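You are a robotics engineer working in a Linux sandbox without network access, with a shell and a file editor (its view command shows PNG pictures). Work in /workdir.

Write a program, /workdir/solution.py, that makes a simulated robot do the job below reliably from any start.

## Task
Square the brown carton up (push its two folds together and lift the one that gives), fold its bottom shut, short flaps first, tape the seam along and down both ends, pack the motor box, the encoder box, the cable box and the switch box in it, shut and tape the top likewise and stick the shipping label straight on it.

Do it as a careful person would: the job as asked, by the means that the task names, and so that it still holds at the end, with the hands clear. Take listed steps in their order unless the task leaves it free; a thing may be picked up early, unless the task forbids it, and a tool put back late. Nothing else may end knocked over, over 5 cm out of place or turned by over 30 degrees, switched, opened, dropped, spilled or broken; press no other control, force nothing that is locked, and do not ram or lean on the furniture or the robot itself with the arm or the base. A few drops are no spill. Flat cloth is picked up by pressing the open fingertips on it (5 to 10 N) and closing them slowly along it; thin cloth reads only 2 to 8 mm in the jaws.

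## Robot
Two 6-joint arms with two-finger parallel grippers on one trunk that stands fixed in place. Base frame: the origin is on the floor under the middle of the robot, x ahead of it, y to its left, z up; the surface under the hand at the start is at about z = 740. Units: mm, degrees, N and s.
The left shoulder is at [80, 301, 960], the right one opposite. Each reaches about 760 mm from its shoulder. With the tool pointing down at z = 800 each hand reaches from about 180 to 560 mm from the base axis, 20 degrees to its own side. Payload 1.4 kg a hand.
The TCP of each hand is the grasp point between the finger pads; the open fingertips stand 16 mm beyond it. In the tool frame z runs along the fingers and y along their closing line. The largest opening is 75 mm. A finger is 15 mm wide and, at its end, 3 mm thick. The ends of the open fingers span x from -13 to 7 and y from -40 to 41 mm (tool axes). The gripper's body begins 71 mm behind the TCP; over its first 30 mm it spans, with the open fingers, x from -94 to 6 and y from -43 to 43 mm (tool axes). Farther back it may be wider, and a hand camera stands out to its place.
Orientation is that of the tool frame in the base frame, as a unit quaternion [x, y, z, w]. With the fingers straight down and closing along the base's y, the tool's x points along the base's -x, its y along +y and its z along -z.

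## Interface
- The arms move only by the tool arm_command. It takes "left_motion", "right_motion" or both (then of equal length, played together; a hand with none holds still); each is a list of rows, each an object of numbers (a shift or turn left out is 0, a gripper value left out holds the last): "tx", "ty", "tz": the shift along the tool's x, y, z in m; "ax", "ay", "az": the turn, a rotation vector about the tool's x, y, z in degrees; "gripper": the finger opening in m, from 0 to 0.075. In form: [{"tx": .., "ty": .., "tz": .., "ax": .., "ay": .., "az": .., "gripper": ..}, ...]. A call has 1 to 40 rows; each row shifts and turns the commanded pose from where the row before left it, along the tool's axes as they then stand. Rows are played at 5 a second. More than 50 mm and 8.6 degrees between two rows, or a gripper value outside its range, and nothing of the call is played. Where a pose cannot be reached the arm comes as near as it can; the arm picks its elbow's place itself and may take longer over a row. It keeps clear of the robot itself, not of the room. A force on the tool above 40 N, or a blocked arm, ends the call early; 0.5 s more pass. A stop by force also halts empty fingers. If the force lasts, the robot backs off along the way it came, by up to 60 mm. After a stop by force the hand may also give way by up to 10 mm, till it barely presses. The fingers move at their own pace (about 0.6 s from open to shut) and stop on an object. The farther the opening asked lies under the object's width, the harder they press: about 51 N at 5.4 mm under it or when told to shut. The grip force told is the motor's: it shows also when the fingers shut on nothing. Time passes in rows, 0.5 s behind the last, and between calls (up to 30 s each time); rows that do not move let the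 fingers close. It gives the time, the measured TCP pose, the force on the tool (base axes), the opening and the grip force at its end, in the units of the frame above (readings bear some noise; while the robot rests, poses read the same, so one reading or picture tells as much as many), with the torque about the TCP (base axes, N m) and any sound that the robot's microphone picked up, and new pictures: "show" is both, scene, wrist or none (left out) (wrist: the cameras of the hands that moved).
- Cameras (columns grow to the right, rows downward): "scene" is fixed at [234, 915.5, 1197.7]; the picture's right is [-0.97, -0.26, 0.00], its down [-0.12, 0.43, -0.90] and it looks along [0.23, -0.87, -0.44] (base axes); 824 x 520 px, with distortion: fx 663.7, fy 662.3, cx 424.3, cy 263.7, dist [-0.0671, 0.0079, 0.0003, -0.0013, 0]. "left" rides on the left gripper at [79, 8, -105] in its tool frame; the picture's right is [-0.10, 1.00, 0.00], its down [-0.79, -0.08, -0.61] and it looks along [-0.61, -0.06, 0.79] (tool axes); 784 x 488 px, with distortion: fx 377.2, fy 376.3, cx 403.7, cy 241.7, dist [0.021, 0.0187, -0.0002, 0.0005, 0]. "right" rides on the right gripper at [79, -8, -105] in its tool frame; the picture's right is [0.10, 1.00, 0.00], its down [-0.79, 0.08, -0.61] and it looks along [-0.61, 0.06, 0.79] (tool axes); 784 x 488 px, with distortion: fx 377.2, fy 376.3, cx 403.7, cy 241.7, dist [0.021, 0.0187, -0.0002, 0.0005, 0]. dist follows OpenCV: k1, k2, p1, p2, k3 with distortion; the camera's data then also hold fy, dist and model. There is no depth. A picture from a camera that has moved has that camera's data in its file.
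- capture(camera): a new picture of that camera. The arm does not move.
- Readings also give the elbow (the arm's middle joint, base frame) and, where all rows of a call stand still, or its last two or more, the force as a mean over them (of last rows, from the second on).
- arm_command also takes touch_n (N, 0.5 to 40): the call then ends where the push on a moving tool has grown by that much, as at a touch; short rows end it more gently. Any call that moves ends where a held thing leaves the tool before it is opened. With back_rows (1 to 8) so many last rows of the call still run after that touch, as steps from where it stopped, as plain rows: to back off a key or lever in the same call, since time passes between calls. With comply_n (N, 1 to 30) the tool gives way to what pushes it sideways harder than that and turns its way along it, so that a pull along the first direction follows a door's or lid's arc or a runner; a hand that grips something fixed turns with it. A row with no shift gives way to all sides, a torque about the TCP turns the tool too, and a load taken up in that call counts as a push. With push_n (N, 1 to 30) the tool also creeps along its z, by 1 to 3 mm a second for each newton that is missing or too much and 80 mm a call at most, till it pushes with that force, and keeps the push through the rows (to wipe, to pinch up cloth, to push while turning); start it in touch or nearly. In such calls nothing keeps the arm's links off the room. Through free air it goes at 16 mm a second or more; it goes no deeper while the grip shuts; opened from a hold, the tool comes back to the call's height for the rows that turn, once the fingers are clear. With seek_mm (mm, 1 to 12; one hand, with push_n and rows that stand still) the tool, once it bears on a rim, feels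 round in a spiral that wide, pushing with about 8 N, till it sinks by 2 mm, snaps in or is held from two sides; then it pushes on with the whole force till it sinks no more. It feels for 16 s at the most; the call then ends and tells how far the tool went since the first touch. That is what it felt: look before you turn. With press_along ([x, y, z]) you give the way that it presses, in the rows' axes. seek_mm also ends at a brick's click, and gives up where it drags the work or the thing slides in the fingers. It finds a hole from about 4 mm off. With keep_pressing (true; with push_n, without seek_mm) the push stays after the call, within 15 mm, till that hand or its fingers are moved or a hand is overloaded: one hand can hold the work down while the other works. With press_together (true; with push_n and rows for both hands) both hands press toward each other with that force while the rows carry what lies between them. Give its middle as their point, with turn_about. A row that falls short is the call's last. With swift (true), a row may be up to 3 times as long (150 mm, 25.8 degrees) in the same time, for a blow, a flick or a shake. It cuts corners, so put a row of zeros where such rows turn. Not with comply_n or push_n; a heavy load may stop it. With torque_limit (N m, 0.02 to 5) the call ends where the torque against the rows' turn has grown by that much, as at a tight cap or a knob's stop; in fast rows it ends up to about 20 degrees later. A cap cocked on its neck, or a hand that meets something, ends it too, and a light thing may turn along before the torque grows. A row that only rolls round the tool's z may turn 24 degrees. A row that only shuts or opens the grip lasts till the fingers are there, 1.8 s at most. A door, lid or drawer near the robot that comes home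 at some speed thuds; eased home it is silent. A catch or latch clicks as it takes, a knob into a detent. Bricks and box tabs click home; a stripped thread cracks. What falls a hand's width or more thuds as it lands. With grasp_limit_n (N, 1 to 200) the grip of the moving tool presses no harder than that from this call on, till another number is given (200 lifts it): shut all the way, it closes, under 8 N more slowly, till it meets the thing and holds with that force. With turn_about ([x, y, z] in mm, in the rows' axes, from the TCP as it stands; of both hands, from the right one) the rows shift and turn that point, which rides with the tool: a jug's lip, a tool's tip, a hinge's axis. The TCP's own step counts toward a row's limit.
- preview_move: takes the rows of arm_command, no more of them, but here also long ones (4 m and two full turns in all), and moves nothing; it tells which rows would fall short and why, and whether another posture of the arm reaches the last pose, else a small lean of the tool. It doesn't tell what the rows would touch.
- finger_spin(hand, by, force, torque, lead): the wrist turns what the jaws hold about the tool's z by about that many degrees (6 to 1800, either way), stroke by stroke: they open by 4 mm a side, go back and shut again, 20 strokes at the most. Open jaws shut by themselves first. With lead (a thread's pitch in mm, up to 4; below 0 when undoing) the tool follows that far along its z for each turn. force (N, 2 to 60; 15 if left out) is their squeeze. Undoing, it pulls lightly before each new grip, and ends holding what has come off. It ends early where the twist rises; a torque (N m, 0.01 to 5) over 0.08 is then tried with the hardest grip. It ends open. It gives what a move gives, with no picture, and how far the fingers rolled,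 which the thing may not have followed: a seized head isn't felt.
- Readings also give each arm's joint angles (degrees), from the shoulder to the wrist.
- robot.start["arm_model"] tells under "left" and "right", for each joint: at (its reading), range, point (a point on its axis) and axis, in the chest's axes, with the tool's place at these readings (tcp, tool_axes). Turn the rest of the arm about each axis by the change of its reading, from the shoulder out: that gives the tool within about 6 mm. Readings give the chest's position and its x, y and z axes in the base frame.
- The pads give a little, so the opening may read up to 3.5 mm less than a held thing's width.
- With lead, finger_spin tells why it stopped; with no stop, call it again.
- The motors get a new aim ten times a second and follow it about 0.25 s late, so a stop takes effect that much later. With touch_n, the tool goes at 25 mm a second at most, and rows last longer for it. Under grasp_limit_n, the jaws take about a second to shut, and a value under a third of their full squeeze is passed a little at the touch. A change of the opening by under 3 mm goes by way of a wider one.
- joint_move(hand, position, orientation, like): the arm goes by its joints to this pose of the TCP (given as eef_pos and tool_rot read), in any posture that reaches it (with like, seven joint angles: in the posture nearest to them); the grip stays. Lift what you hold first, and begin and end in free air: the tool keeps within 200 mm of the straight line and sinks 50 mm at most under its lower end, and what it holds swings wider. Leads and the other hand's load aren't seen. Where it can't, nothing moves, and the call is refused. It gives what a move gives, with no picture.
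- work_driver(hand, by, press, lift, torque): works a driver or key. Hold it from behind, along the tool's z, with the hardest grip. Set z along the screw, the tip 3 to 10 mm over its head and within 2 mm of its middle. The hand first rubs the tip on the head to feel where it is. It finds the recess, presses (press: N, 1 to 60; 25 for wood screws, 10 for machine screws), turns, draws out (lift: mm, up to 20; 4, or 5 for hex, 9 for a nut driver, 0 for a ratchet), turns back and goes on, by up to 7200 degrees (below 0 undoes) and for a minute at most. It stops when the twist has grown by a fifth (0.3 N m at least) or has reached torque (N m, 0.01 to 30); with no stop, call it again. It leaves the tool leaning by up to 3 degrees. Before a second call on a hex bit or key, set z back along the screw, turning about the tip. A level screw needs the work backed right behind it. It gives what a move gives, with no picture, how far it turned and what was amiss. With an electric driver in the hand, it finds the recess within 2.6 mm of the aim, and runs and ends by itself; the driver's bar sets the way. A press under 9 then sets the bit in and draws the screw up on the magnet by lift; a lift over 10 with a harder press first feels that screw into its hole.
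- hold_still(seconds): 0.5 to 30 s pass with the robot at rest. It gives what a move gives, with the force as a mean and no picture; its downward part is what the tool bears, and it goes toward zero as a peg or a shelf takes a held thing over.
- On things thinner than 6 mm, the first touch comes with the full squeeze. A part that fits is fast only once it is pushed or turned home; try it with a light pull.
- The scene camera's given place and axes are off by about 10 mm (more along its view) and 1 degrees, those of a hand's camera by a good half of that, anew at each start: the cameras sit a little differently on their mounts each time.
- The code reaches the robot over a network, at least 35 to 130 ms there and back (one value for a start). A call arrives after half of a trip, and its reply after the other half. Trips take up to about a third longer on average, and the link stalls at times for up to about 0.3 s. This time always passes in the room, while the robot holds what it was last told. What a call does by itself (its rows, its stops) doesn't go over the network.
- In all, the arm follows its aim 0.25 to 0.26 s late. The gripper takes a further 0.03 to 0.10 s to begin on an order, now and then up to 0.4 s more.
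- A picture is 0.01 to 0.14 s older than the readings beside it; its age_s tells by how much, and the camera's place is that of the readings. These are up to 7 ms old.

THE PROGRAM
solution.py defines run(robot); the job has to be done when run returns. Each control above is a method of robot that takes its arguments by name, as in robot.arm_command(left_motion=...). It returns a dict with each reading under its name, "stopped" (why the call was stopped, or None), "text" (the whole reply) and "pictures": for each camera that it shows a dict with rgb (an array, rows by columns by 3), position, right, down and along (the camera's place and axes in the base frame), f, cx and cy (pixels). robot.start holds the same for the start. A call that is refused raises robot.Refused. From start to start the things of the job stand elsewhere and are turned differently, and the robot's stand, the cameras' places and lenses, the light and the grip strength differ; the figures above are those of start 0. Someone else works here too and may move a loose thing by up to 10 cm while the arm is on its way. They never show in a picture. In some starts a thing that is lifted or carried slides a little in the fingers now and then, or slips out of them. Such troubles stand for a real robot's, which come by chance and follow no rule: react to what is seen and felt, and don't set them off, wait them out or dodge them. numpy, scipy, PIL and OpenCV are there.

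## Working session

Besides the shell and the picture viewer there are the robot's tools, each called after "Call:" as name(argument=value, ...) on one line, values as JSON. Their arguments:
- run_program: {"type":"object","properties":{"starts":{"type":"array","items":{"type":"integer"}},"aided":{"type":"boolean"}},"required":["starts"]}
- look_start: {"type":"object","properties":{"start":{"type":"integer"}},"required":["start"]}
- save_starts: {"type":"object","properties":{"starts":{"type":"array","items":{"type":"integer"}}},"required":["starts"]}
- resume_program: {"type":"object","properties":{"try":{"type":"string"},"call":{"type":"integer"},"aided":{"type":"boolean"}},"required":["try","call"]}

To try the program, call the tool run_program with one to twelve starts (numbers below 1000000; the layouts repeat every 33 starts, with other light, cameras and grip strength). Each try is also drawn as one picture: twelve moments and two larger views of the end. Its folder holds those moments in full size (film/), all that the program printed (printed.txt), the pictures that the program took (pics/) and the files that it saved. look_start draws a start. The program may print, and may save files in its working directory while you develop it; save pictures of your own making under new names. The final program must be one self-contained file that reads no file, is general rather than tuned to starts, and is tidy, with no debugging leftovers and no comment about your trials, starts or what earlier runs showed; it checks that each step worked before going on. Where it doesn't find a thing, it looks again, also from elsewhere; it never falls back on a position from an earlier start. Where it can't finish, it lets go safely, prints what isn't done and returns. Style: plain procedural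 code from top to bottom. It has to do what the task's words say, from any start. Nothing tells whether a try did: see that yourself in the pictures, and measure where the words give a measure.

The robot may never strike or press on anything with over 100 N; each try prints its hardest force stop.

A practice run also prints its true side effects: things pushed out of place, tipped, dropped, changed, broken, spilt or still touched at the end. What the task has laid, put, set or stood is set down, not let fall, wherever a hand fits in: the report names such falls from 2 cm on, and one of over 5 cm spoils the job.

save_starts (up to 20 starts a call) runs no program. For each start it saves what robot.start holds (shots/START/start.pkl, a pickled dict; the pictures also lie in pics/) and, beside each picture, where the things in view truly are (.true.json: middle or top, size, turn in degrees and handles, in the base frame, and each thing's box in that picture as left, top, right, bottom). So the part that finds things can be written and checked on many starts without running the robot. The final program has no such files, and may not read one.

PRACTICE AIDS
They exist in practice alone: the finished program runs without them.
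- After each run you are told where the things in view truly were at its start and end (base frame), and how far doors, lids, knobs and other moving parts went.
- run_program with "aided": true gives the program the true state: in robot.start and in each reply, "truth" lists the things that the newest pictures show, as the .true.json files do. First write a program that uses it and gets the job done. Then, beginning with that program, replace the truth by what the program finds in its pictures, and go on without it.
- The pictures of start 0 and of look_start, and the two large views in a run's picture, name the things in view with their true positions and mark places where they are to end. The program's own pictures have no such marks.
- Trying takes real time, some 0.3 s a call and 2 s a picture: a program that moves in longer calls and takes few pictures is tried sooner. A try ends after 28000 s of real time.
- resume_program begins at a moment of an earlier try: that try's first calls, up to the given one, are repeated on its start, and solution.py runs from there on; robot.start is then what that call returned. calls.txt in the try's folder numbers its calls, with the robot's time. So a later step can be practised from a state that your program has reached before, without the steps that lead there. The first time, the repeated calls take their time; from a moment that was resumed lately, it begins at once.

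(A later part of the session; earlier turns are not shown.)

```bash
cd /workdir && cat src/find.py src/dev.py
```

```text
# ---------------------------------------------------------------- calibration and survey

FLAT_CARTON = [np.array([(u, v, z) for u, z in ((-206, 0), (-206, 7), (-35, 11), (35, 0), (204.5, 5), (203, 11))
                         for v in (-135.5, 135.5)])]
GUN_RED = [disc(133, 25.5, 36, (54,)), block((-60, 68), (-11, 11), (12, 46))]
LABEL_ON_FEEDER = [block((-38, 38), (-57, 57), (75,))]
BOARD_LEAN = np.radians(27)
BOARD_DRAWINGS = [np.array([(a, b * np.sin(BOARD_LEAN), b * np.cos(BOARD_LEAN)) for a, b in outline]) for outline in (
    ((54, 13), (54, 79), (147, 79), (147, 13)), ((-149, 36), (-149, 64), (-117, 86), (-55, 64), (-55, 36), (-87, 14)))]
BOX_SIZE = {"motor box": (100, 55, 40), "encoder box": (75, 50, 35), "cable box": (85, 52, 28), "switch box": (70, 45, 30)}
# Joint angles of the right arm, mirrored for the left one, that show the table from many sides.
SURVEY = [(-15, -8, 91, 78, 5, -14), (12, 20, 62, 70, 0, 0), (56, -25, 105, 75, -13, -103), (-13, 17, 102, 74, 48, -102),
          (59, -39, 158, 21, -26, -101), (-2, -40, 150, 42, 31, -95), (27, 39, 70, 76, 14, -71), (-27, 1, 127, 69, 44, -30),
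          (21, -6, 120, 55, 19, -5), (16, 30, 88, 64, 34, 59), (13, -37, 155, 23, 33, 99), (70, -40, 142, 46, -28, 102),
          (-42, 3, 98, 69, 28, -69)]
MIRROR = {"left": vec(-1, 1, 1, 1, -1, -1), "right": np.ones(6)}
ERROR_SPREADS = np.r_[0.6, 0.8, 0.8, 2.5, 2.5, 2.5, 2.5, 2.5, 2.5, 0.3, 7, 7, 7, 0.6, 0.6, 0.6]
FINGER_ENDS = np.array([(6.8, -40.2, 16), (6.8, 40.2, 16)])


def finger_ends(views):
    """The pixels at which one hand's views show the ends of its open fingers."""
    dark = (np.mean([view["masks"]["dark"] for view in views], axis=0) > 0.6).astype(np.uint8)
    patches, ends = cv2.connectedComponents(cv2.morphologyEx(dark, cv2.MORPH_OPEN, np.ones((3, 3), np.uint8)))[1], []
    for x, y in project(views[0], state["mount"][views[0]["side"]], FINGER_ENDS).astype(int):
        near = patches[y - 70:y + 70, x - 75:x + 75]
        rows, columns = np.nonzero(near == 1 + np.bincount(near[-1], minlength=2)[1:].argmax())
        ends.append((x - 75 + columns[rows < rows[0] + 4].mean(), y - 70 + rows[0]))
    return np.array(ends)


def calibrate(views):
    """Fit both arms' errors to the outline of the flat carton in all views; returns its place, or None."""
    homes = {side: joints_for(side, vec(280, 300 * SIGN[side], 750), DOWN) for side in SIDES}
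    own = {side: [view for view in views if view["side"] == side] for side in SIDES}
    ends = {side: finger_ends(own[side]) for side in SIDES}

    def errors_in(x):
        """The arms read true where they touch the table in front of their shoulders."""
        errors = {"left": x[3:19].copy(), "right": x[19:].copy()}
        for side, q in homes.items():
            errors[side][SEAT] -= pose_for(side, q + unread(q, errors[side]))[0] - pose_for(side, q)[0]
        return errors

    def unpack(x):
        errors = errors_in(x)
        return [(camera_pose(view, errors[view["side"]]), x[:3]) for view in views]

    def finger_misses(x):
        return np.concatenate([project(own[side][0], mount_of(side, errors), FINGER_ENDS) - ends[side]
                               for side, errors in zip(SIDES, (x[3:19], x[19:]))]).ravel()

    place = search(views[::3], FLAT_CARTON, "card", around((400, 0), -90, 160, 80, (-30, 0, 30)), (32, 16, 8))[0]
    x, _, fitting = adjust([(view, FLAT_CARTON, "card") for view in views], np.r_[place, np.zeros(32)],
                           np.r_[50, 50, 20, ERROR_SPREADS, ERROR_SPREADS], unpack, (44, 40, 30, 20, 12, 8, 5), finger_misses)
    dev_fit("calibration", x, finger_misses(x), fitting, len(views))
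    if fitting < 0.7:
        return None
    state["errors"] = errors_in(x)
    for side in SIDES:
        resync(side)
    for view in views:
        view["free"] = unhidden(view)
    return x[:3]


def lying_carton(angle):
    """The carton as a tube on its side, its short walls raised to an angle."""
    lean, height = 85 * np.cos(np.radians(angle)), 8 + 170 * np.sin(np.radians(angle))
    return [np.r_[block((-124 - lean, 124 - lean), (-135.5, 135.5), (0,)), block((lean - 124, lean + 124), (-135.5, 135.5), (height,))]]


def standing_carton(top, open_flaps):
    height = top - TABLE
    flaps = [block((-120, 120), (v - 2, v + 2), (height, height + 82)) for v in (-87, 87)]
    return [block((-124, 124), (-89, 89), (0, height + 79 * (open_flaps == 4)))] + flaps * (open_flaps == 2)


INVERTED_TOP, UPRIGHT_TOP = 930.0, 848.0
STAGES = {"flat": FLAT_CARTON, "a tube": lying_carton(84), "lying on its side": [block((-124, 124), (-136, 54), (0, 178))],
          **{f"{how} at the {end}": standing_carton(top, open_flaps) for end, top in (("bottom", INVERTED_TOP), ("top", UPRIGHT_TOP))
             for how, open_flaps in (("open", 4), ("half shut", 2), ("shut", 0))}}


def box_shape(size):
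    return [block((-size[0] / 2, size[0] / 2), (-size[1] / 2, size[1] / 2), (0, size[2]))]


def box_in(views, name):
    """A box's place; it is noted whether it lies on its base or on its side."""
    length, width, height = BOX_SIZE[name]
    starts = starts_at([spot for spot in spots_of(views, BOX_COLOUR[name], height / 2) if spot[1] > -200], (0, 45, 90, 135))
    fitting, place = best_fit(views, box_shape(BOX_SIZE[name]), BOX_COLOUR[name], starts)
    state["size"][name] = BOX_SIZE[name]
    if fitting < 0.7:
        on_side, other_place = best_fit(views, box_shape((length, height, width)), BOX_COLOUR[name], starts)
        if on_side > fitting + 0.2:
            fitting, place, state["size"][name] = on_side, other_place, (length, height, width)
    return place if fitting > 0.5 else None


def gun_in(views):
    spots = [spot for spot in spots_of(views, "gun red", 54, 1000, 7000) if spot[1] < -100]
    return locate(views, GUN_RED, "gun red", starts_at(spots, range(-30, 91, 30), (133, 25.5)), 0.45)


def label_in(views):
    return locate(views, LABEL_ON_FEEDER, "white", starts_at(spots_of(views, "white", 75, 1000, 12000), (-120, -90, -60)))


def board_in(views):
    spots = [spot for spot in spots_of(views, "card", 41, 1500, 9000) if spot[0] > 450]
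    return locate(views, BOARD_DRAWINGS, "card", starts_at(spots, (-105, -90, -75), (100, 21)), 0.45, 8)


def ball_in(views):
    spots = starts_at(spots_of(views, "yellow", 37, 1000, 6000), (0,))
    ball = [np.concatenate([disc(0, 0, 33 * np.cos(a), (37 + 33 * np.sin(a),)) for a in np.radians((-30, 0, 30, 60, 89))])]
    return locate(views, ball, "yellow", spots, 0.3, 8)


GRID = block(range(160, 900, 10), range(-700, 700, 10), (TABLE,))


def bare_table(views):
    """For each point of the grid, whether most views that face it show the bare table top there."""
    votes = 0
    for view in views:
        camera = camera_pose(view)
        pixels = (project(view, camera, GRID) / COARSE).astype(np.float32)
        facing = ((GRID - camera[0]) @ camera[1][:, 2] > 40) & (np.linalg.norm(GRID - camera[0], axis=1) < 2 * (camera[0][2] - TABLE))
        votes = votes + facing * cv2.remap(layer(view, "grey")[1], pixels[None], None, cv2.INTER_NEAREST)[0]
    return votes > 0


def is_table(spot):
    return state["table"][np.linalg.norm(GRID - spot, axis=1) < 50].mean() > 0.85


def note_box(name, middle, yaw):
    length, width, height = state["size"][name]
    state["room"][name] = (middle, yaw, length / 2, width / 2, TABLE + height)


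def note_gun(handle, yaw):
    state["gun"], frame = (handle, yaw), turn(Z, yaw)
    state["room"].update(roll=(handle + frame @ vec(133, 25, 0), yaw, 50, 50, TABLE + 58),
                         handle=(handle + frame @ vec(10, 0, 0), yaw, 72, 12, TABLE + 47),
                         roller=(handle + frame @ vec(210, -18, 0), yaw, 38, 28, TABLE + 55))


def note_label(middle, yaw):
    state["label"], state["room"]["feeder"] = (middle, yaw), (middle + 14 * heading(yaw + 90), yaw, 60, 72, TABLE + 75)


def note_carton(stage, middle, yaw, seen=False):
    length, width, height = abs(np.concatenate(STAGES[stage])).max(0)
    state["room"]["carton"] = (middle, yaw, length, width, TABLE + height)
    state.update(stage=stage, carton=(middle, yaw), seen=seen)


def carton_views(sides=SIDES, azimuth=66, distance=455):
    middle, *_, top = state["room"]["carton"]
    target = middle + (top - TABLE) / 2 * Z
    elevation = np.interp(target[2], (750, 800, 870), (52, 44, 35))
    return look_from(**{side: view_pose(side, target, distance, -azimuth * SIGN[side], elevation, 25 * SIGN[side]) for side in sides})


def find_carton(*stages, sides=SIDES):
    """Look for the carton near where it was, and note which of these stages it shows; returns the views."""
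    views = []
    for azimuth, distance in ((66, 455), (36, 505), (81, 505)):
        views += carton_views(sides, azimuth, distance)
        starts = around(*state["carton"], turns=(-20, 0, 20))
        fitting, place, stage = max((best_fit(views, STAGES[stage], "card", starts, 5) + (stage,) for stage in stages), key=lambda fit: fit[0])
        if fitting > 0.45:
            note_carton(stage, *on_table(place), seen=True)
            dev_carton(views)
            return views
    raise Failed("the carton is not " + " or ".join(stages))


def carton():
    """The carton's place; it is looked for unless it has been seen since it was last touched."""
    if not state["seen"]:
        find_carton(state["stage"])
    return state["carton"]


def find_box(name, near):
    targets = [near, vec(350, 330, TABLE), vec(600, 400, TABLE), vec(600, 120, TABLE)]
    note_box(name, *on_table(find(name, "left", targets, 330, lambda views: box_in(views, name))))


def find_gun(near):
    note_gun(*on_table(find("tape gun", "right", [near], 380, gun_in)))


def find_label(near):
    note_label(*on_table(find("label", "right", [near + 75 * Z], 260, label_in)))


def survey():
    """Look round with both hands, calibrate the arms and note where everything is."""
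    state.update(size={}, packed=[], room={"things": (vec(500, 0, 0), 0, 600, 900, 830), "board": (vec(900, 0, 0), 0, 345, 320, 1010)})
    views, flat = [], None
    for tilt in (0, 8):
        for q in SURVEY:
            views += look_from(**{side: pose_for(side, (q - tilt * np.eye(6)[3]) * MIRROR[side]) for side in SIDES})
        flat = calibrate(views)
        if flat is not None:
            break
    require(flat is not None, "the flat carton is nowhere to be seen")
    note_carton("flat", *on_table(flat))
    for name in BOX_SIZE:
        place = box_in(views, name)
        if place is None:
            find_box(name, vec(450, 300, TABLE))
        else:
            note_box(name, *on_table(place))
    for place, note, look_again, near in ((gun_in(views), note_gun, find_gun, vec(430, -350, TABLE)),
                                          (label_in(views), note_label, find_label, vec(650, -350, TABLE))):
        if place is None:
            look_again(near)
        else:
            note(*on_table(place))
    board, ball = board_in(views), ball_in(views)
    foot, yaw = on_table(find("instruction board", "right", [vec(700, 0, 800)], 450, board_in) if board is None else board)
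    del state["room"]["things"], state["room"]["board"]
    for step in range(6):
        front = 44 * step * np.tan(BOARD_LEAN)
        state["room"]["board", step] = (foot + (193 + front) / 2 * heading(yaw + 90), yaw, 210, (193 - front) / 2, TABLE + 44 * (step + 1))
    if ball is not None:
        state["room"].update(dish=(on_table(ball)[0], 0, 60, 60, TABLE + 22), ball=(on_table(ball)[0], 0, 33, 33, TABLE + 70))
    state["table"] = bare_table(views) | (gaps_to(state["room"].values(), GRID[:, None], 0).min(1) < 25)
    state["gun_at_first"] = state["gun"]


# ---------------------------------------------------------------- DEV ONLY
import json, pickle, time, sys, glob, traceback
np.set_printoptions(precision=1, suppress=True, linewidth=200)
_log = open('log.txt', 'a', buffering=1)
_n = [0]
SHOW = None; QUIET = True; STOP_AFTER = 99; TRIES = 3; FIRST = [0]; STEP = [0]; SKIP = ()
def log(*a):
    print(*a, file=_log)
def _keep(): return {a: b for a, b in state.items() if a not in ('robot', 'reading')}
class Spy:
    def __init__(s, r):
        s.r = r; s.start = r.start; s.Refused = r.Refused; s.n = 0; s.last = 0; s.truth = r.start.get('truth'); s.t0 = time.time()
    def __getattr__(s, name):
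        def f(**k):
            r = getattr(s.r, name)(**k); s.n += 1
            if 'truth' in r: s.truth = r['truth']
            if name != 'capture':
                s.last = s.n
                why = r.get('stopped') or 'out of reach' in r['text']
                with open('states.pkl', 'ab') as fh:
                    pickle.dump((s.n, r['time'], r['left_eef_pos'], r['right_eef_pos'], _keep(), [x for x in SIDES if why and x + '_motion' in k], STEP[0], False), fh)
                fr = sys._getframe(1)
                while fr.f_code.co_name in ('play', 'move', 'swing', 'grip', 'wait', 'rest'): fr = fr.f_back
                t = f"#{s.n} t={r['time']} {fr.f_code.co_name}"
                for side in SIDES:
                    if side + '_motion' in k or name != 'arm_command':
                        state['reading'] = r; p = measured(side)[0]; e = p - state['aim'][side][0]
                        t += f" {side[0].upper()}{p} e{e} F{np.array(r[side+'_wrist_force'])} w{r[side+'_gripper_width']}"
                extra = [l for l in r['text'].split('\n') if not l.startswith(('left_', 'right_', 'time', 'chest', 'left joints', 'right joints'))]
                log(t, ' ; '.join(extra))
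            return r
        return f
_tag = ['']
_picture = picture
def picture(c):
    pic = _picture(c); _n[0] += 1
    name = f's{_n[0]:03d}_{_tag[0]}_{c}'
    cv2.imwrite(name + '.png', pic['rgb'][..., ::-1])
    d = {k: v for k, v in pic.items() if k != 'rgb'}
    pickle.dump({'cam': d, 'truth': state['robot'].truth, 'state': _keep(), 'reading': {k: v for k, v in state['reading'].items() if k not in ('pictures', 'text', 'truth')}}, open(name + '.pkl', 'wb'))
    log('snap', name, 'call', state['robot'].n)
    return pic
_snapshot = snapshot
def snapshot(side):
    fr = sys._getframe(1)
    while fr.f_code.co_name in ('<listcomp>', 'look_from', 'find', 'carton_views'): fr = fr.f_back
    _tag[0] = fr.f_code.co_name.replace('_', '').replace('requirestillthere', 'still'); return _snapshot(side)
def snap(*cams, tag=''):
    _tag[0] = tag.replace('_', ''); return [picture(c) for c in cams]
def truth(name=None):
    T = {t['name']: t for t in state['robot'].truth or []}
    return T if name is None else T.get(name)
def carton_log(keys=('left wall', 'flap')):
    o = []
    for n, t in sorted(truth().items()):
        if n == 'brown carton': o.append(f"c{t.get('centre')} yaw{t['yaw']} tilt{t.get('tilt')}")
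        elif 'now' in t and any(k in n for k in keys): o.append(f"{''.join(w[:2] for w in n.split()[2:] if w != 'flap')}={t['now']:.0f}")
    log('   TRUE', ' '.join(o))
def dev(tag, cams=('scene',)):
    if SHOW is None or tag in SHOW:
        snap(*cams, tag=tag); carton_log()
        if 'label' in tag: label_log()
def label_log():
    t = truth('shipping label'); log('   TRUE label', t and {k: v for k, v in t.items() if k not in ('box', 'name', 'size')})
def dev_note(*a): log('   NOTE', *[np.round(x, 2) if isinstance(x, (float, np.ndarray)) else x for x in a])
def dev_fit(what, place, spread, fitting, n):
    log('   FIT', what, np.round(place, 1), 'sd', np.round(spread[:3], 2), f'share {fitting:.2f} views {n}')
def dev_roll(point, m, yaw, top):
    u, v = axes_of(yaw); r = tip('right', ROLLER) - m
    log('      ROLL', np.array(point), f's {-r@u:.0f} z {r[2]+TABLE-top:.0f} v {r@v:.0f}')
def dev_gun():
    g = truth('red tape gun'); log('   GUN', state['gun'][0][:2], round(state['gun'][1], 1), 'true', g and (g['handles'][0], g['yaw'], g['tilt']))
def dev_carton(views):
    m, yaw = state['carton']; t = truth('brown carton'); st = state['stage']; e = ''
    if t:
        ty = wrap(t['yaw'] - yaw, 180) + yaw; u, v = axes_of(ty); c = vec(*t['centre'][:2], TABLE)
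        w = truth('brown carton left wall') or truth('brown carton right wall') or {'now': 90}; a = np.radians(w['now'])
        c = c + 85 * np.cos(a) * u + (87 * np.sin(a) * v if 'bottom' in st else -87 * np.sin(a) * v if 'top' in st else 0)
        e = f'err u {(m-c)@u:.1f} v {(m-c)@v:.1f} yaw {yaw-ty:.1f}'
    log('   CARTON', st, m[:2], round(yaw, 1), e); carton_log()
_note_box = note_box
def note_box(name, middle, yaw):
    _note_box(name, middle, yaw); t = truth(name)
    log('   BOX', name, middle[:2], round(yaw), 'true', t and (t['centre'], t['yaw'], t['tilt']))
_play = play
def play(paths, grips=None, grip_at=0.0, **options):
    for side, path in paths.items():
        m = [margin(side, *pose) for pose in path]
        if min(m) < 0.5:
            k = int(np.argmin(m)); log('   LOW MARGIN', side, round(min(m), 1), path[k][0], joints_for(side, *path[k]))
    return _play(paths, grips, grip_at, **options)
_fp = free_path
def free_path(ends, widths, moving):
    t = time.process_time(); j = _fp(ends, widths, moving); g = gaps_along(j, widths, moving); t = time.process_time() - t
    N = ['arms'] + [s[0] + ':' + str(n) for s in moving for n in {**FIXTURES, **state['room']}]; w = lambda r: f'{r.min():.0f} {N[r.argmin()]}'
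    if t > 1.5 or g.min() < 8: log(f'   PLAN {sys._getframe(2).f_code.co_name} {t:.1f}s gap {w(g.min(0))} ends {w(g[0])}, {w(g[-1])}')
    return j
_begin = begin
def begin(robot):
    r = robot.start
    if r['time'] < 0.5: return _begin(Spy(robot))
    state.update(robot=Spy(robot), reading=r)
    for f in sorted(glob.glob('/workdir/runs/*/states.pkl'), reverse=True):
        C = []
        with open(f, 'rb') as fh:
            while True:
                try: n, t, lp, rp, keep, lost, step, boundary = pickle.load(fh)
                except Exception: break
                e = np.abs(np.r_[lp, rp] - np.r_[r['left_eef_pos'], r['right_eef_pos']]).max()
                if abs(t - r["time"]) < 25 and e < 4.0: C.append((abs(t - r['time']) + 5 * e - boundary, t, keep, lost, n, step))
        if C:
            _, t, keep, lost, n, step = min(C, key=lambda c: c[0])
            state.update(keep); state['robot'].n = state['robot'].last = n; FIRST[0] = step; state['seen'] = False
            for side in lost: resync(side)
            log('resumed', f, n, 'step', step); return
    raise RuntimeError('NO STATE FOUND')
_k = [-1]
_let_go = let_go
def let_go():
    log('   TROUBLE', sys.exc_info()[1], [f'{f.name}:{f.lineno}' for f in traceback.extract_tb(sys.exc_info()[2])][1:5]); dev('trouble'); _let_go()
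_persist = persist
def persist(step, *a):
    _k[0] += 1; k = STEP[0] = _k[0]
    if k < FIRST[0] or k > STOP_AFTER or k in SKIP: return True
    r = state['reading']; s = state['robot']
    log(f'STEP {k} {JOB[k][0]} | call {s.last} t={r["time"]} rt={time.time()-s.t0:.0f} cpu={time.process_time():.0f}')
    with open('states.pkl', 'ab') as fh: pickle.dump((s.last, r['time'], r['left_eef_pos'], r['right_eef_pos'], _keep(), [], k, True), fh)
    return _persist(step, *a)
```

```bash
cd /workdir && cat src/tape.py src/label.py
```

```text
# ---------------------------------------------------------------- tape gun
# The gun's own frame has its origin in the middle of the handle, x toward the roller and z up as it lies.

GUN_GRASP = vec(45, 0, -9)
TOOL_IN_GUN = turn(Y, -12) @ np.diag([1.0, -1.0, -1.0])
ROLLER = TOOL_IN_GUN.T @ (vec(235, -33.5, 0) - GUN_GRASP)
GUN_WEIGHT = (4.2 * Z, TOOL_IN_GUN.T @ (vec(110, 5, -3) - GUN_GRASP))
GUN_PARTS = np.array([(x, 0, 0, 18) for x in (-45, -15, 75, 195)] + [(230, -28, z, 18) for z in (-14, 14)]
                     + [(133 + x, 25.5 + y, 0, 32) for x in (-20, 20) for y in (-20, 20)])
GUN_BALLS = [(*TOOL_IN_GUN.T @ (part[:3] - GUN_GRASP), part[3]) for part in GUN_PARTS]
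GUN_BLOCKS, ROLL, HANDLE_WIDTH = ("roll", "handle", "roller"), vec(133, 25.5, 0), 21.8


def over_handle(handle, yaw, height):
    """The pose for shifting the gun; it leans as the gun's first place calls for."""
    return handle + 16 * heading(yaw) + height * Z, leaning(yaw, np.interp(state["gun_at_first"][0][0], (250, 430), (-12, 12)))


def lying_gun_pose(handle, yaw, lift=0.0):
    frame = turn(Z, yaw)
    return handle + (29 + lift) * Z + frame @ GUN_GRASP, frame @ TOOL_IN_GUN


def gun_path(goal, goal_yaw):
    """Places of the gun on its way to another one, turning about its roll."""
    handle, yaw = state["gun"]
    start, end = handle + turn(Z, yaw) @ ROLL, goal + turn(Z, goal_yaw) @ ROLL
    return [(start + t * (end - start) - turn(Z, yaw + t * (goal_yaw - yaw)) @ ROLL, yaw + t * (goal_yaw - yaw)) for t in np.linspace(0, 1, 6)]


def gun_points(handle, yaw):
    return (handle + 29 * Z + GUN_PARTS[:, :3] @ turn(Z, yaw).T)[None]


def gun_is_ready(handle, yaw):
    """Whether the gun, lying so, is out of the carton's way and can be taken up for taping."""
    roll = handle + turn(Z, yaw) @ ROLL
    return (roll[1] < -325 and gaps_to(state["needed"][1:], gun_points(handle, yaw), GUN_PARTS[:, 3]).min() > 0
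            and fits("right", [lying_gun_pose(handle, yaw, lift) for lift in (0, 110, 170)], 60, GUN_BLOCKS, -4))


def gun_parking():
    """A place near the gun's own at which it is ready."""
    handle, yaw = state["gun"]
    roll = handle + turn(Z, yaw) @ ROLL
    options = [(abs(angle - 54) + np.hypot(dx, dy) / 3, angle, dx, dy) for angle in range(42, 71, 4)
               for dx in range(-100, 101, 20) for dy in (0, -15, -30, -50)]
    least = min(room_gaps(gun_points(handle, yaw), GUN_PARTS[:, 3], ("table", *GUN_BLOCKS)).min() - 1, 10)
    for _, angle, dx, dy in sorted(options):
        spot = vec(roll[0] + dx, min(roll[1], -338) + dy, TABLE)
        goal = spot - turn(Z, angle) @ ROLL
        if (is_table(spot - 40 * heading(angle)) and all(gun_is_ready(goal + 8 * way * Y, angle + 3 * way) for way in (-1, 1))
                and all(room_gaps(gun_points(*place), GUN_PARTS[:, 3], ("table", *GUN_BLOCKS)).min() > least
                        and fits("right", [over_handle(*place, height) for height in (26, 130)], 66, GUN_BLOCKS, -4)
                        for place in gun_path(goal, angle))):
            return goal, angle
    raise Failed("there is no room for the tape gun")


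def grasp_gun(hover, near, at_handle):
    swing(right=hover, grips={"right": 64})
    require_still_there(["right"], GUN_RED, "gun red", *state["gun"], "tape gun")
    move(speed=120, right=[near, at_handle])
    grip(right=0)
    dev_note('gun width', opening("right"))
    state["gun_held"] = abs(opening("right") - HANDLE_WIDTH) < 3
    if not state["gun_held"]:
        grip(right=64)
        raise Failed("the fingers missed the tape gun's handle")


def shift_gun(goal, goal_yaw):
    """Move and turn the gun as it lies on the table."""
    path = gun_path(goal, goal_yaw)
    grasp_gun(*(over_handle(*path[0], height) for height in (130, 45, 26)))
    try:
        state["load"]["right"] = (4.2 * Z, vec(-100, 0, 0))
        move(speed=110, spin=33, right=[over_handle(*place, 34) for place in path] + [over_handle(*path[-1], 28)])
        note_gun(goal, goal_yaw)
    finally:
        state["load"]["right"], state["gun_held"] = None, False
        move(right=(vec(*aim("right")[0][:2], TABLE + 26), aim("right")[1]))
        grip(right=64)
    move(right=over_handle(*path[-1], 130))


def take_gun():
    grasp_gun(*(lying_gun_pose(*state["gun"], lift) for lift in (110, 20, -2)))
    state["load"]["right"], state["carried"]["right"] = GUN_WEIGHT, GUN_BALLS
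    for name in GUN_BLOCKS:
        del state["room"][name]
    move(speed=120, right=lying_gun_pose(*state["gun"], 170))


def lay_gun_down():
    handle, yaw = state["gun"]
    swing(right=lying_gun_pose(handle, yaw, 170))
    move(speed=120, right=lying_gun_pose(handle, yaw, 16))
    move(speed=40, right=lying_gun_pose(handle, yaw, -1))
    state["load"]["right"], state["carried"]["right"], state["gun_held"] = None, [], False
    move(right=lying_gun_pose(handle, yaw, -2))
    grip(right=60)
    note_gun(handle, yaw)
    move(right=lying_gun_pose(handle, yaw, 110))


def roller_pose(middle, yaw, top, along, height, lean, forward=0.0, down=0.0):
    """The gun upright over the seam, its roller so far along it from the middle and above the top, pushing."""
    t, a = -heading(yaw), np.radians(lean)
    x, y = -np.cos(a) * Z - np.sin(a) * t, np.sin(a) * Z - np.cos(a) * t
    R = np.column_stack([x, y, cross(x, y)]) @ TOOL_IN_GUN
    spot = middle + along * t + (top + height - TABLE) * Z + 0.7 * max(down, 0) * heading(yaw + 90)
    return pressing("right", at(spot, R, ROLLER), forward * t - down * Z, ROLLER)


def lay_tape(middle, yaw, top):
    """Roll one strip up the right wall, along the seam and down the left wall, while the left hand holds the flaps."""
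    u, v = axes_of(yaw)

    def roll(*points, speed=50):
        move(speed=speed, right=[roller_pose(middle, yaw, top, *point) for point in points])
        spot = tip("right", ROLLER)
        dev_roll(points[-1], middle, yaw, top)
        return (middle - spot) @ u, spot[2] - top

    def steady(push=0.0, lift=0.0, aside=0.0):
        spot = middle + (top + 2 + lift - TABLE) * Z - 30 * u + (28 + aside) * v
        return pressing("left", at(spot, leaning(-90, 55, -42)), -push * (Z + 0.2 * u))

    swing(right=roller_pose(middle, yaw, top, -185, 40, 0))
    _, height = roll((-170, -62, 0), speed=130)
    wall, _ = roll((-136, -124 - height, 0, 7), speed=60)
    _, height = roll((wall, -30, 0, 7, -0.5))
    roll((wall, -37 - height, 0, 7, -0.5))
    dev('tape_up')
    along, _ = roll((wall - 6, -5, 0), (wall - 6, 22, 2), (wall + 11, 24, 4), speed=80)
    roll((2 * (wall + 9) - along, 12, 4, 0, 8))
    dev('tape_over')
    roll((-10, 12, 10, 0, 8), speed=60)
    dev('tape_half')
    off = far_flap_pose(middle, yaw, top, 90, gap=2)
    move(speed=100, left=[off, shifted(off, 20 * Z - 20 * u)])
    move(left=steady(lift=30, aside=75), grips={"left": 0})
    along, _ = roll((40, 12, 25, 0, 8), (95, 12, 38, 0, 8), speed=70)
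    move(left=steady(lift=18))
    move(speed=60, left=steady(20))
    roll((95 + wall + 245 - along, 12, 42, 0, 8))
    dev('tape_edge')
    _, height = roll((wall + 247, 14, 44), (wall + 259, 22, 46), (wall + 280, 18, 48), (wall + 280, -14, 50), speed=80)
    roll((wall + 270, -30 - height, 50, -7))
    dev('tape_wall')
    roll((wall + 270, -64, 46, -7))
    dev('tape_end')
    roll((wall + 272, -58, 46), (165, -54, 40), (195, -42, 32), (230, -22, 22), speed=100)
    dev('tape_cut')
    move(left=[steady(), steady(lift=40, aside=40)])


# ---------------------------------------------------------------- label

LABEL_LENGTH, LABEL_BITE = 114.0, 15.0
LABEL_ON_CARTON = [block((-57, 57), (-38, 38), (UPRIGHT_TOP - 2 - TABLE,))]
PINCH = vec(-3, 0, 15)


def take_label():
    """Pinch the end that stands out from the feeder and peel the label off; returns the hand's skew to it."""
    find_label(state["label"][0])
    middle, yaw = state["label"]
    bite = middle + (LABEL_BITE - LABEL_LENGTH / 2) * heading(yaw + 90) + 73 * Z

    def poses(skew, tilt):
        return [at(bite - back * heading(yaw + 90 + skew) + lift * Z, leaning(yaw + 90 + skew, tilt, 90), PINCH)
                for back, lift in ((50, 60), (35, 2), (0, 0), (15, 12), (30, 42), (50, 100))]

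    grasps = [(skew, tilt) for gap in (8, 0) for skew in (0, -12, 12, -24, 24) for tilt in (66, 60, 54)
              if fits("right", poses(skew, tilt), 34, ("feeder",), gap)]
    require(grasps, "the label is out of reach")
    above, before, pinching, *peeling = poses(*grasps[0])
    swing(right=above, grips={"right": 34})
    move(speed=80, right=before)
    move(speed=40, right=pinching)
    grip(2, right=0)
    move(speed=45, right=peeling)
    view = snapshot("right")
    require(coverage([view], LABEL_ON_FEEDER, (*middle[:2], yaw), "white") < 0.5, "the label stayed on the feeder")
    state["carried"]["right"] = [(-3, 0, z, 30) for z in (45, 85)]
    return grasps[0][0]


def dab(spot, yaw, lift=0.0, push=0.0):
    return pressing("left", at(spot + lift * Z, leaning(yaw, 30, -90), PINCH), -push * Z)


def lay_label(middle, yaw, skew):
    """Lay the label's free end on the near flap, hold it there, let go of the other end and press it all down."""
    u, v = axes_of(yaw)
    free_end = middle + (UPRIGHT_TOP - 2 - TABLE) * Z - 45 * v - (LABEL_LENGTH / 2 - 6) * u

    def held(slope, lift=0.0, back=0.0):
        reach = (LABEL_LENGTH - LABEL_BITE) * (np.cos(np.radians(slope)) * u + np.sin(np.radians(slope)) * Z)
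        return at(free_end + reach + lift * Z + back * u, leaning(yaw + 180 + skew, 66, 90), PINCH)

    swing(right=held(38, 25), left=dab(free_end - 30 * u, yaw, 80), grips={"left": 0})
    move(speed=50, right=[held(38), held(28), held(18), held(9)])
    move(speed=60, left=[dab(free_end + along * u, yaw, *how) for along in (12, 40) for how in ((14,), (0, 8), (0, 8), (14,))][:-1])
    state["carried"]["right"] = []
    grip(2, right=10)
    move(speed=60, right=[held(9, 0, 25), held(9, 25, 60), held(9, 60, 110)])
    dev('label_free')
    spots = [free_end + along * u + (k % 3 - 1) * 23 * v for k, along in enumerate(range(2, 104, 7))]
    move(speed=110, left=[dab(free_end + 40 * u, yaw, 16)] + [
        dab(spot, yaw, *how) for spot in spots for how in ((16,), (0, 8), (0, 8), (0, 8), (16,))] + [dab(spots[-1], yaw, 70)])
```

```bash
cd /workdir && cat src/boxes.py
```

```text
# ---------------------------------------------------------------- boxes
# A grasp is the tilt of the fingers and how far the box's middle lies beyond the TCP.
# The boxes go into two stacks at the right end, which leaves the left short flap room to be bent far in.

PACKING_GRASPS = [(28, -10), (20, 14)]
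OTHER_GRASPS = [(tilt, 0) for tilt in (0, 15, 28, -14, -26)] + [(tilt, 16) for tilt in (28, 38, 46)]
STACKED_ON = {"motor box": None, "encoder box": None, "cable box": "motor box", "switch box": "encoder box"}
STACK_ALONG, STACK_ACROSS = 46, {"motor box": -34, "encoder box": 35}
FLOOR = TABLE + 6
HANDY = vec(400, 330, TABLE)


def box_pose(name, middle, azimuth, grasp, lift=0.0):
    tilt, beyond = grasp
    return middle - beyond * heading(azimuth) + (max(23, state["size"][name][2] - 14) + lift) * Z, leaning(azimuth, tilt)


def box_balls(name, middle, yaw):
    length, width, height = state["size"][name]
    return np.array([middle + a * (length / 2 - 14) * heading(yaw) + b * (width / 2 - 14) * heading(yaw + 90) + height / 2 * Z
                     for a in (-1, 0, 1) for b in (-1, 1)])


def box_gap(name, middle, yaw):
    """How far a box at this place would be from the other things."""
    return room_gaps(box_balls(name, middle, yaw)[None], 17, (name, "table")).min()


def in_the_way(name, middle, yaw, spare=0):
    return gaps_to(state["needed"], box_balls(name, middle, yaw)[None], 17).min() < spare


def can_grasp(name, middle, azimuth, grasp):
    return fits("left", [box_pose(name, middle, azimuth, grasp, lift) for lift in (0, 50)], state["size"][name][1] + 16, (name,))


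def best_grasp(name, middle, yaw, grasps):
    """The first of the grasps that fits, with the way along the box in which the fingers lean; or None."""
    for grasp in grasps:
        ways = [azimuth for azimuth in (yaw, yaw + 180) if can_grasp(name, middle, azimuth, grasp)]
        if ways:
            return max(ways, key=lambda azimuth: margin("left", *box_pose(name, middle, azimuth, grasp))), grasp
    return None


def look_from_above(name, pose):
    """Look at a box from just behind the pose that is to take it; returns its place if it is still about there."""
    middle, yaw = state["room"][name][:2]
    poses = [shifted(pose, up * Z - back * pose[1][:, 2]) for up, back in ((0, 85), (25, 60), (50, 25))]
    swing(left=next((pose for pose in poses if fits("left", [pose], 75, gap=10)), poses[-1]), grips={"left": 75})
    view = snapshot("left")
    place = locate([view], box_shape(state["size"][name]), BOX_COLOUR[name], around(middle, yaw, 20, 20), 0.45, 5)
    if place is None:
        find_box(name, middle)
    else:
        note_box(name, *on_table(place))
    now, turned = state["room"][name][0], wrap(state["room"][name][1] - yaw, 180)
    return (now, turned) if np.linalg.norm(now - middle) < 12 and abs(turned) < 10 else None


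def pick_box(name, azimuth, grasp):
    """Take a box up; False if it has moved, so that the grasp has to be chosen anew."""
    seen = look_from_above(name, box_pose(name, state["room"][name][0], azimuth, grasp))
    if seen is None:
        return False
    middle, azimuth, width = seen[0], azimuth + seen[1], state["size"][name][1]
    move(left=box_pose(name, middle, azimuth, grasp, 45), grips={"left": min(75, width + 24)})
    move(speed=90, left=box_pose(name, middle, azimuth, grasp))
    require(abs(measured("left")[0][2] - aim("left")[0][2]) < 13, f"the fingers came down on the {name}")
    grip(left=width - 8)
    dev('grasped')
    require(abs(opening("left") - width + 0.8) < 4, f"the fingers missed the {name}")
    p, R = aim("left")
    state["carried"]["left"] = [(*R.T @ (ball - p), 18) for ball in box_balls(name, middle, azimuth)]
    state["box"] = name, middle, azimuth, grasp
    del state["room"][name]
    move(speed=120, left=box_pose(name, middle, azimuth, grasp, 50))
    return True


def holds_box():
    return state["box"] is not None and opening("left") > state["size"][state["box"][0]][1] - 5


def let_go_of_box(name):
    require(holds_box(), f"the {name} slipped out of the fingers")
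    state["carried"]["left"], state["box"] = [], None
    grip(left=state["size"][name][1] + 11)


def set_box_down(name, middle, azimuth, grasp):
    swing(left=box_pose(name, middle, azimuth, grasp, 50))
    move(speed=90, left=box_pose(name, middle, azimuth, grasp, -2))
    let_go_of_box(name)
    note_box(name, middle, azimuth)
    move(speed=120, left=box_pose(name, middle, azimuth, grasp, 50))


def drag_pose(name, middle, roll, lift=0.0):
    """The closed fingertips on a box's top, tilted no more than the distance calls for."""
    out = middle - SHOULDER["left"]
    tilt = np.interp(np.hypot(*out[:2]), (430, 600, 730), (10, 42, 66))
    R = leaning(bearing(out), tilt, roll)
    return at(middle + (state["size"][name][2] + lift) * Z, R, (5 if R[2, 0] < 0 else -11, 0, 15))


def drag_box(name, goal, roll):
    seen = look_from_above(name, drag_pose(name, state["room"][name][0], roll, 10))
    if seen is None:
        return
    middle, yaw = state["room"][name][:2]
    way = unit(goal - middle)

    def on_top(t, lift=0.0, push=0.0, pull=0.0):
        return pressing("left", drag_pose(name, middle + t * (goal - middle) - 11 * way, roll, lift), pull * way - push * Z)

    move(left=on_top(0, 35), grips={"left": 0})
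    move(speed=60, left=[on_top(0, -6), on_top(0, 0, 7)])
    move(speed=80, left=[on_top(t, 0, 7, 3.5) for t in np.linspace(0.1, 1, 6)])
    dev('dragged')
    move(speed=120, left=[on_top(1), on_top(1, 35)])
    note_box(name, goal, yaw)
    find_box(name, goal)


def parking_place(name, grasp):
    """A free place out of the way where a box can be set down with this grasp and later be taken up for packing."""
    spots = [vec(x, y, TABLE) for x in range(225, 620, 25) for y in range(200, 560, 25)]
    spots = [spot for spot in spots if is_table(spot) and np.linalg.norm(spot - state["room"][name][0]) > 40]
    for spot in sorted(spots, key=lambda spot: np.linalg.norm(spot - HANDY)):
        for way in (0, -30, 30, -60, 60, -90, 90):
            if (box_gap(name, spot, way) > 26 and not in_the_way(name, spot, way, 6) and can_grasp(name, spot, way, grasp)
                    and best_grasp(name, spot, way, PACKING_GRASPS)):
                return spot, way
    return None


def dragging_goal(name):
    """Where a box can be dragged to in a straight line, nearer to the left hand, and with which roll of the hand."""
    middle, yaw = state["room"][name][:2]
    goals = [middle + length * heading(way) for way in range(0, 360, 15) for length in range(40, 241, 25)]
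    goals = [goal for goal in goals if np.linalg.norm(goal - HANDY) < np.linalg.norm(middle - HANDY) - 25]
    least = min(box_gap(name, middle, yaw) - 1, 10)
    for goal in sorted(goals, key=lambda goal: np.linalg.norm(goal - HANDY) + 0.5 * np.linalg.norm(goal - middle)):
        way = [middle + t * (goal - middle) for t in np.linspace(0, 1, 9)]
        if box_gap(name, goal, yaw) > 20 and is_table(goal) and all(box_gap(name, place, yaw) > least for place in way):
            for roll in (0, 50, -50, 90, -90):
                if fits("left", [drag_pose(name, place, roll) for place in way], 0, (name,), 6):
                    return goal, roll
    return None


def bring_nearer(name):
    """Carry a box to a parking place, or else drag it on; False if neither is possible."""
    for grasp in OTHER_GRASPS:
        taking = best_grasp(name, *state["room"][name][:2], [grasp])
        parking = taking and parking_place(name, grasp)
        if parking:
            if pick_box(name, *taking):
                set_box_down(name, *parking, grasp)
            return True
    dragging = dragging_goal(name)
    if dragging:
        drag_box(name, *dragging)
    return bool(dragging)


def move_a_box(names):
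    """Bring one of these boxes nearer, or else another one that may be in their way."""
    def distance(name):
        return np.linalg.norm(state["room"][name][0] - HANDY)

    others = [name for name in BOX_SIZE if name in state["room"] and name not in names]
    for name in sorted(names, key=distance) + sorted(others, key=lambda name: np.linalg.norm(state["room"][name][0] - state["room"][names[0]][0])):
        if bring_nearer(name):
            return
    raise Failed(f"the {names[0]} is out of reach")


def lower_into_carton(name, grasp):
    """Lower the held box onto its stack; the hand passes the flaps' edges in the middle of the opening."""
    (middle, yaw), under = state["carton"], STACKED_ON[name]
    u, v = axes_of(yaw)
    across, floor = STACK_ACROSS[under or name], FLOOR + (state["size"][under][2] if under else 0)
    slot = box_pose(name, middle + STACK_ALONG * u + across * v, yaw, grasp, floor - TABLE - 2)

    def in_opening(height, tilt, aside=0.0):
        return middle + (4.5 + 1.68 * tilt) * u + aside * v + (height - TABLE) * Z, leaning(yaw, tilt)

    way_in = [shifted(in_opening(985, grasp[0] + 6), -16 * u), in_opening(910, grasp[0]),
              in_opening(865, grasp[0], 0.6 * across), shifted(slot, 30 * Z), slot]
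    swing(left=way_in[0])
    move(speed=110, left=way_in[1:-1])
    move(speed=60, left=slot)
    dev('in')
    require(abs(measured("left")[0][2] - slot[0][2]) < 15, f"the {name} did not go down into the carton")
    let_go_of_box(name)
    state["packed"].append(name)
    move(speed=140, left=way_in[-2::-1])


def find_boxes_again():
    """After a mishap: put back a box that is still held, and look for any that is not where it was."""
    if holds_box():
        set_box_down(*state["box"])
    elif state["box"]:
        name, middle = state["box"][:2]
        state["carried"]["left"], state["box"] = [], None
        find_box(name, middle)
```

```bash
cd /workdir && cat exp/q1.py; ls runs | tail -8; grep -E '^#|TRUE|NOTE' runs/087*/log.txt | cut -c1-220 | tail -40; cat tools/ed.py
```

```text
def sq(fold,yaw,angle,push,tl,tr,gap=0,lift=0):
    u, frame = heading(yaw), turn(Z, yaw + 90)
    corner = fold + LONG * u + WIDE * (np.cos(np.radians(angle)) * u + np.sin(np.radians(angle)) * Z); along = unit(corner - fold)
    l=at(fold-(3+gap)*u+(lift-5)*Z, frame@turn(X,-tl)@DOWN); r=at(corner+(6+gap)*u+(lift-9)*Z, frame@turn(X,tr)@DOWN)
    return {'left':pressing('left',l,push*along-Z),'right':pressing('right',r,-push*along)}
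def jerr():
    return [np.round(joints_for(s,*shifted(state['sent'][s],state['errors'][s][SEAT]))-read_joints(s),0) for s in SIDES]
def run(robot):
    begin(robot); rest(); R=state['robot']
    p,Q=state['sent']['left']
    r=R.r.preview_move(left_motion=[{'tx':0.01}]); log(r['text'][:300])
    # absolute resync: spoil, then joint_move
    state['reading']=R.joint_move(hand='left',position=list(map(float,p+vec(10,0,15))),orientation=list(map(float,Rotation.from_matrix(Q).as_quat())),like=state['reading']['left_joint angles'])
    log('want',p+vec(10,0,15),'got',read_pose('left')[0]); state['sent']['left']=(p+vec(10,0,15),Q)
    for d in (20,-20,0): move(left=shifted(REST['left'],vec(d,d,d)))
    m,yaw=state['carton']; fold=left_fold(m,yaw); tl,tr=22,25
    swing(grips={"left": 0, "right": 0}, **sq(fold,yaw,1.4,0,tl,tr,9,110))
    move(**sq(fold,yaw,1.4,0,tl,tr,9,14)); move(speed=30,**sq(fold,yaw,1.4,0,tl,tr,9,-3)); move(speed=50,**sq(fold,yaw,1.4,6,tl,tr))
    move(speed=70,**sq(fold,yaw,9,6,tl,tr)); dev('a')
    for F in (14,17,20,22,24,26,28,30):
        move(speed=70,**sq(fold,yaw,9,F,tl,tr)); log('  F',F,'apart',round(np.linalg.norm(tip('left')-tip('right')),1),*jerr()); dev('a')
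082_start8
083_start4
084_start4
085_start0
085_start4
086_start0
086_start4
087_start4
#73 t=97.0 run L[ 290.7  333.2 1041.6] e[0.7 3.2 1.6] F[ 1.3 -1.1  1.7] w74.5 R[ 290.4 -332.7 1039.2] e[ 0.4 -2.7 -0.8] F[1.3 0.4 0.2] w74.9 
#74 t=97.9 run L[ 300.1  330.3 1053.6] e[10.1  0.3 13.6] F[-1.2  0.2 -3. ] w74.5 R[ 290.4 -332.7 1039.2] e[ 0.4 -2.7 -0.8] F[ 0.  -0.3  1. ] w74.9 
#75 t=98.7 run L[ 310.1  349.9 1058.4] e[ 0.1 -0.1 -1.6] F[-2.2 -2.4 -2.7] w74.5 
#76 t=99.6 run L[ 271.1  311.1 1021. ] e[1.1 1.1 1. ] F[1.6 1.3 2.2] w74.5 
#77 t=100.3 run L[ 288.2  329.6 1040.5] e[-1.8 -0.4  0.5] F[-1.8 -1.1 -3.3] w74.5 
#78 t=102.4 run L[428.2 246.  859.5] e[0.5 3.8 1.1] F[-0.7  0.   0.5] w0.0 R[ 429.7 -211.7  862.9] e[ 0.7 -5.4  1.9] F[-2.1 -1.   0. ] w0.0 
#79 t=103.5 run L[430.3 243.8 765.2] e[3.  1.7 2.7] F[-0.9  1.4  1.1] w0.0 R[ 433.3 -209.3  768.9] e[ 4.3 -3.1  4. ] F[-3.8 -1.2  1.6] w0.0 
#80 t=104.7 run L[429.  243.1 751.8] e[1.7 0.9 6.2] F[-1.5  0.6  2.4] w0.0 R[ 433.4 -210.6  752. ] e[ 4.4 -4.4  4.1] F[ 2.4  0.1 -1.2] w0.0 
#81 t=106.3 run L[428.9 229.  754.7] e[ 3.4 22.1 -1.6] F[4.4 6.1 0.7] w0.0 R[ 431.  -195.6  753.7] e[  3.3 -24.1  -5.9] F[ 0.9 -5.9  0.5] w0.0 
#82 t=107.2 run L[428.6 229.  754.8] e[ 2.8 22.4 -2.3] F[0.6 6.9 2.3] w0.0 R[ 429.7 -195.6  771.1] e[  2.3 -25.6 -10. ] F[ 2.1 -5.7 -2.3] w0.0 
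   TRUE c[430.0, 102.0, 747.0] yaw-90.0 tilt2 bato=0 frto=0 lebo=0 leto=0 lewa=2 ribo=-0
#84 t=108.5 run L[428.4 226.6 755.6] e[  6.5  53.9 -15.6] F[ 1.2 13.5  1.3] w0.0 R[ 430.6 -193.8  772.7] e[  7.2 -56.  -20.9] F[  1.  -13.3   0.4] w0.0 
   TRUE c[430.0, 102.0, 747.0] yaw-90.0 tilt3 bato=0 frbo=0 frto=0 lebo=0 leto=0 lewa=2 ribo=-0
#86 t=109.3 run L[428.2 225.7 755.7] e[  8.3  65.2 -21.5] F[ 1.7 17.2  0.9] w0.0 R[ 430.6 -192.5  773.6] e[  9.3 -66.3 -25.2] F[  2.9 -17.8   0.2] w0.0 
   TRUE c[430.0, 102.0, 747.0] yaw-90.0 tilt3 bato=0 frbo=0 frto=0 lebo=0 leto=0 lewa=2 ribo=-0
#88 t=110.2 run L[428.4 224.5 755.9] e[ 10.8  75.8 -27.6] F[-1.7 21.2  0.5] w0.0 R[ 430.8 -191.5  773.7] e[ 11.9 -76.6 -30.7] F[  2.9 -20.9  -1.4] w0.0 
   TRUE c[430.0, 102.0, 747.0] yaw-90.0 tilt3 bato=0 frbo=0 frto=0 lebo=0 leto=0 lewa=2 ribo=-0
#90 t=111.1 run L[428.4 224.3 755.7] e[ 12.4  83.3 -32.3] F[-1.3 21.6  1.3] w0.0 R[ 430.5 -191.6  773. ] e[ 13.4 -83.9 -35.3] F[ -4.2 -21.5   1.1] w0.0 
   TRUE c[430.0, 102.0, 747.0] yaw-90.0 tilt3 bato=0 frbo=0 frto=0 lebo=0 leto=0 lewa=2 ribo=-0
#92 t=112.0 run L[428.7 224.  756.4] e[ 14.5  90.5 -36.2] F[ 3.  22.9 -1.3] w0.0 R[ 430.1 -191.1  772.5] e[ 14.9 -90.6 -39.8] F[  2.2 -22.6  -0.1] w0.0 
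   TRUE c[430.0, 102.0, 747.0] yaw-90.0 tilt2 bato=0 frto=0 lebo=0 leto=0 lewa=2 ribo=-0
#94 t=112.8 run L[428.6 223.1 756.6] e[ 16.2  96.9 -40.8] F[ 0.5 25.  -1. ] w0.0 R[ 429.9 -190.4  772.5] e[ 16.8 -96.9 -44. ] F[ -0.6 -26.1   0.2] w0.0 
   TRUE c[430.0, 102.0, 747.0] yaw-90.0 tilt2 bato=0 frbo=0 frto=0 lebo=0 leto=0 lewa=2 ribo=-0
#96 t=113.7 run L[428.6 222.9 756.6] e[ 18.1 103.9 -45.6] F[-0.4 26.3  0.5] w0.0 R[ 429.9 -190.2  772.6] e[  18.9 -103.5  -48.1] F[  0.6 -27.4   0.5] w0.0 
   TRUE c[430.0, 102.0, 747.0] yaw-90.0 tilt2 bato=0 frbo=0 frto=0 lebo=0 leto=0 lewa=2 ribo=-0
#98 t=114.5 run L[428.4 221.9 756.8] e[ 20.  109.9 -50.5] F[-0.1 28.3  0.4] w0.0 R[ 429.2 -189.3  772.3] e[  20.5 -109.3  -52.7] F[  2.9 -28.9  -0.1] w0.0 
   TRUE c[430.0, 102.0, 746.0] yaw-90.0 tilt2 bato=0 frto=0 lebo=0 leto=0 lewa=2 ribo=-0
import os; os.chdir('/workdir')
def sub(f,a,b,n=1):
    f=f'src/{f}.py'; s=open(f).read(); assert s.count(a)>=1,(f,a); assert n==0 or s.count(a)==n,(f,a,s.count(a)); open(f,'w').write(s.replace(a,b))
def cut(f,a,b,new=''):
    f=f'src/{f}.py'; s=open(f).read(); i=s.index(a); j=s.index(b,i) if b else len(s); open(f,'w').write(s[:i]+new+s[j:])
```

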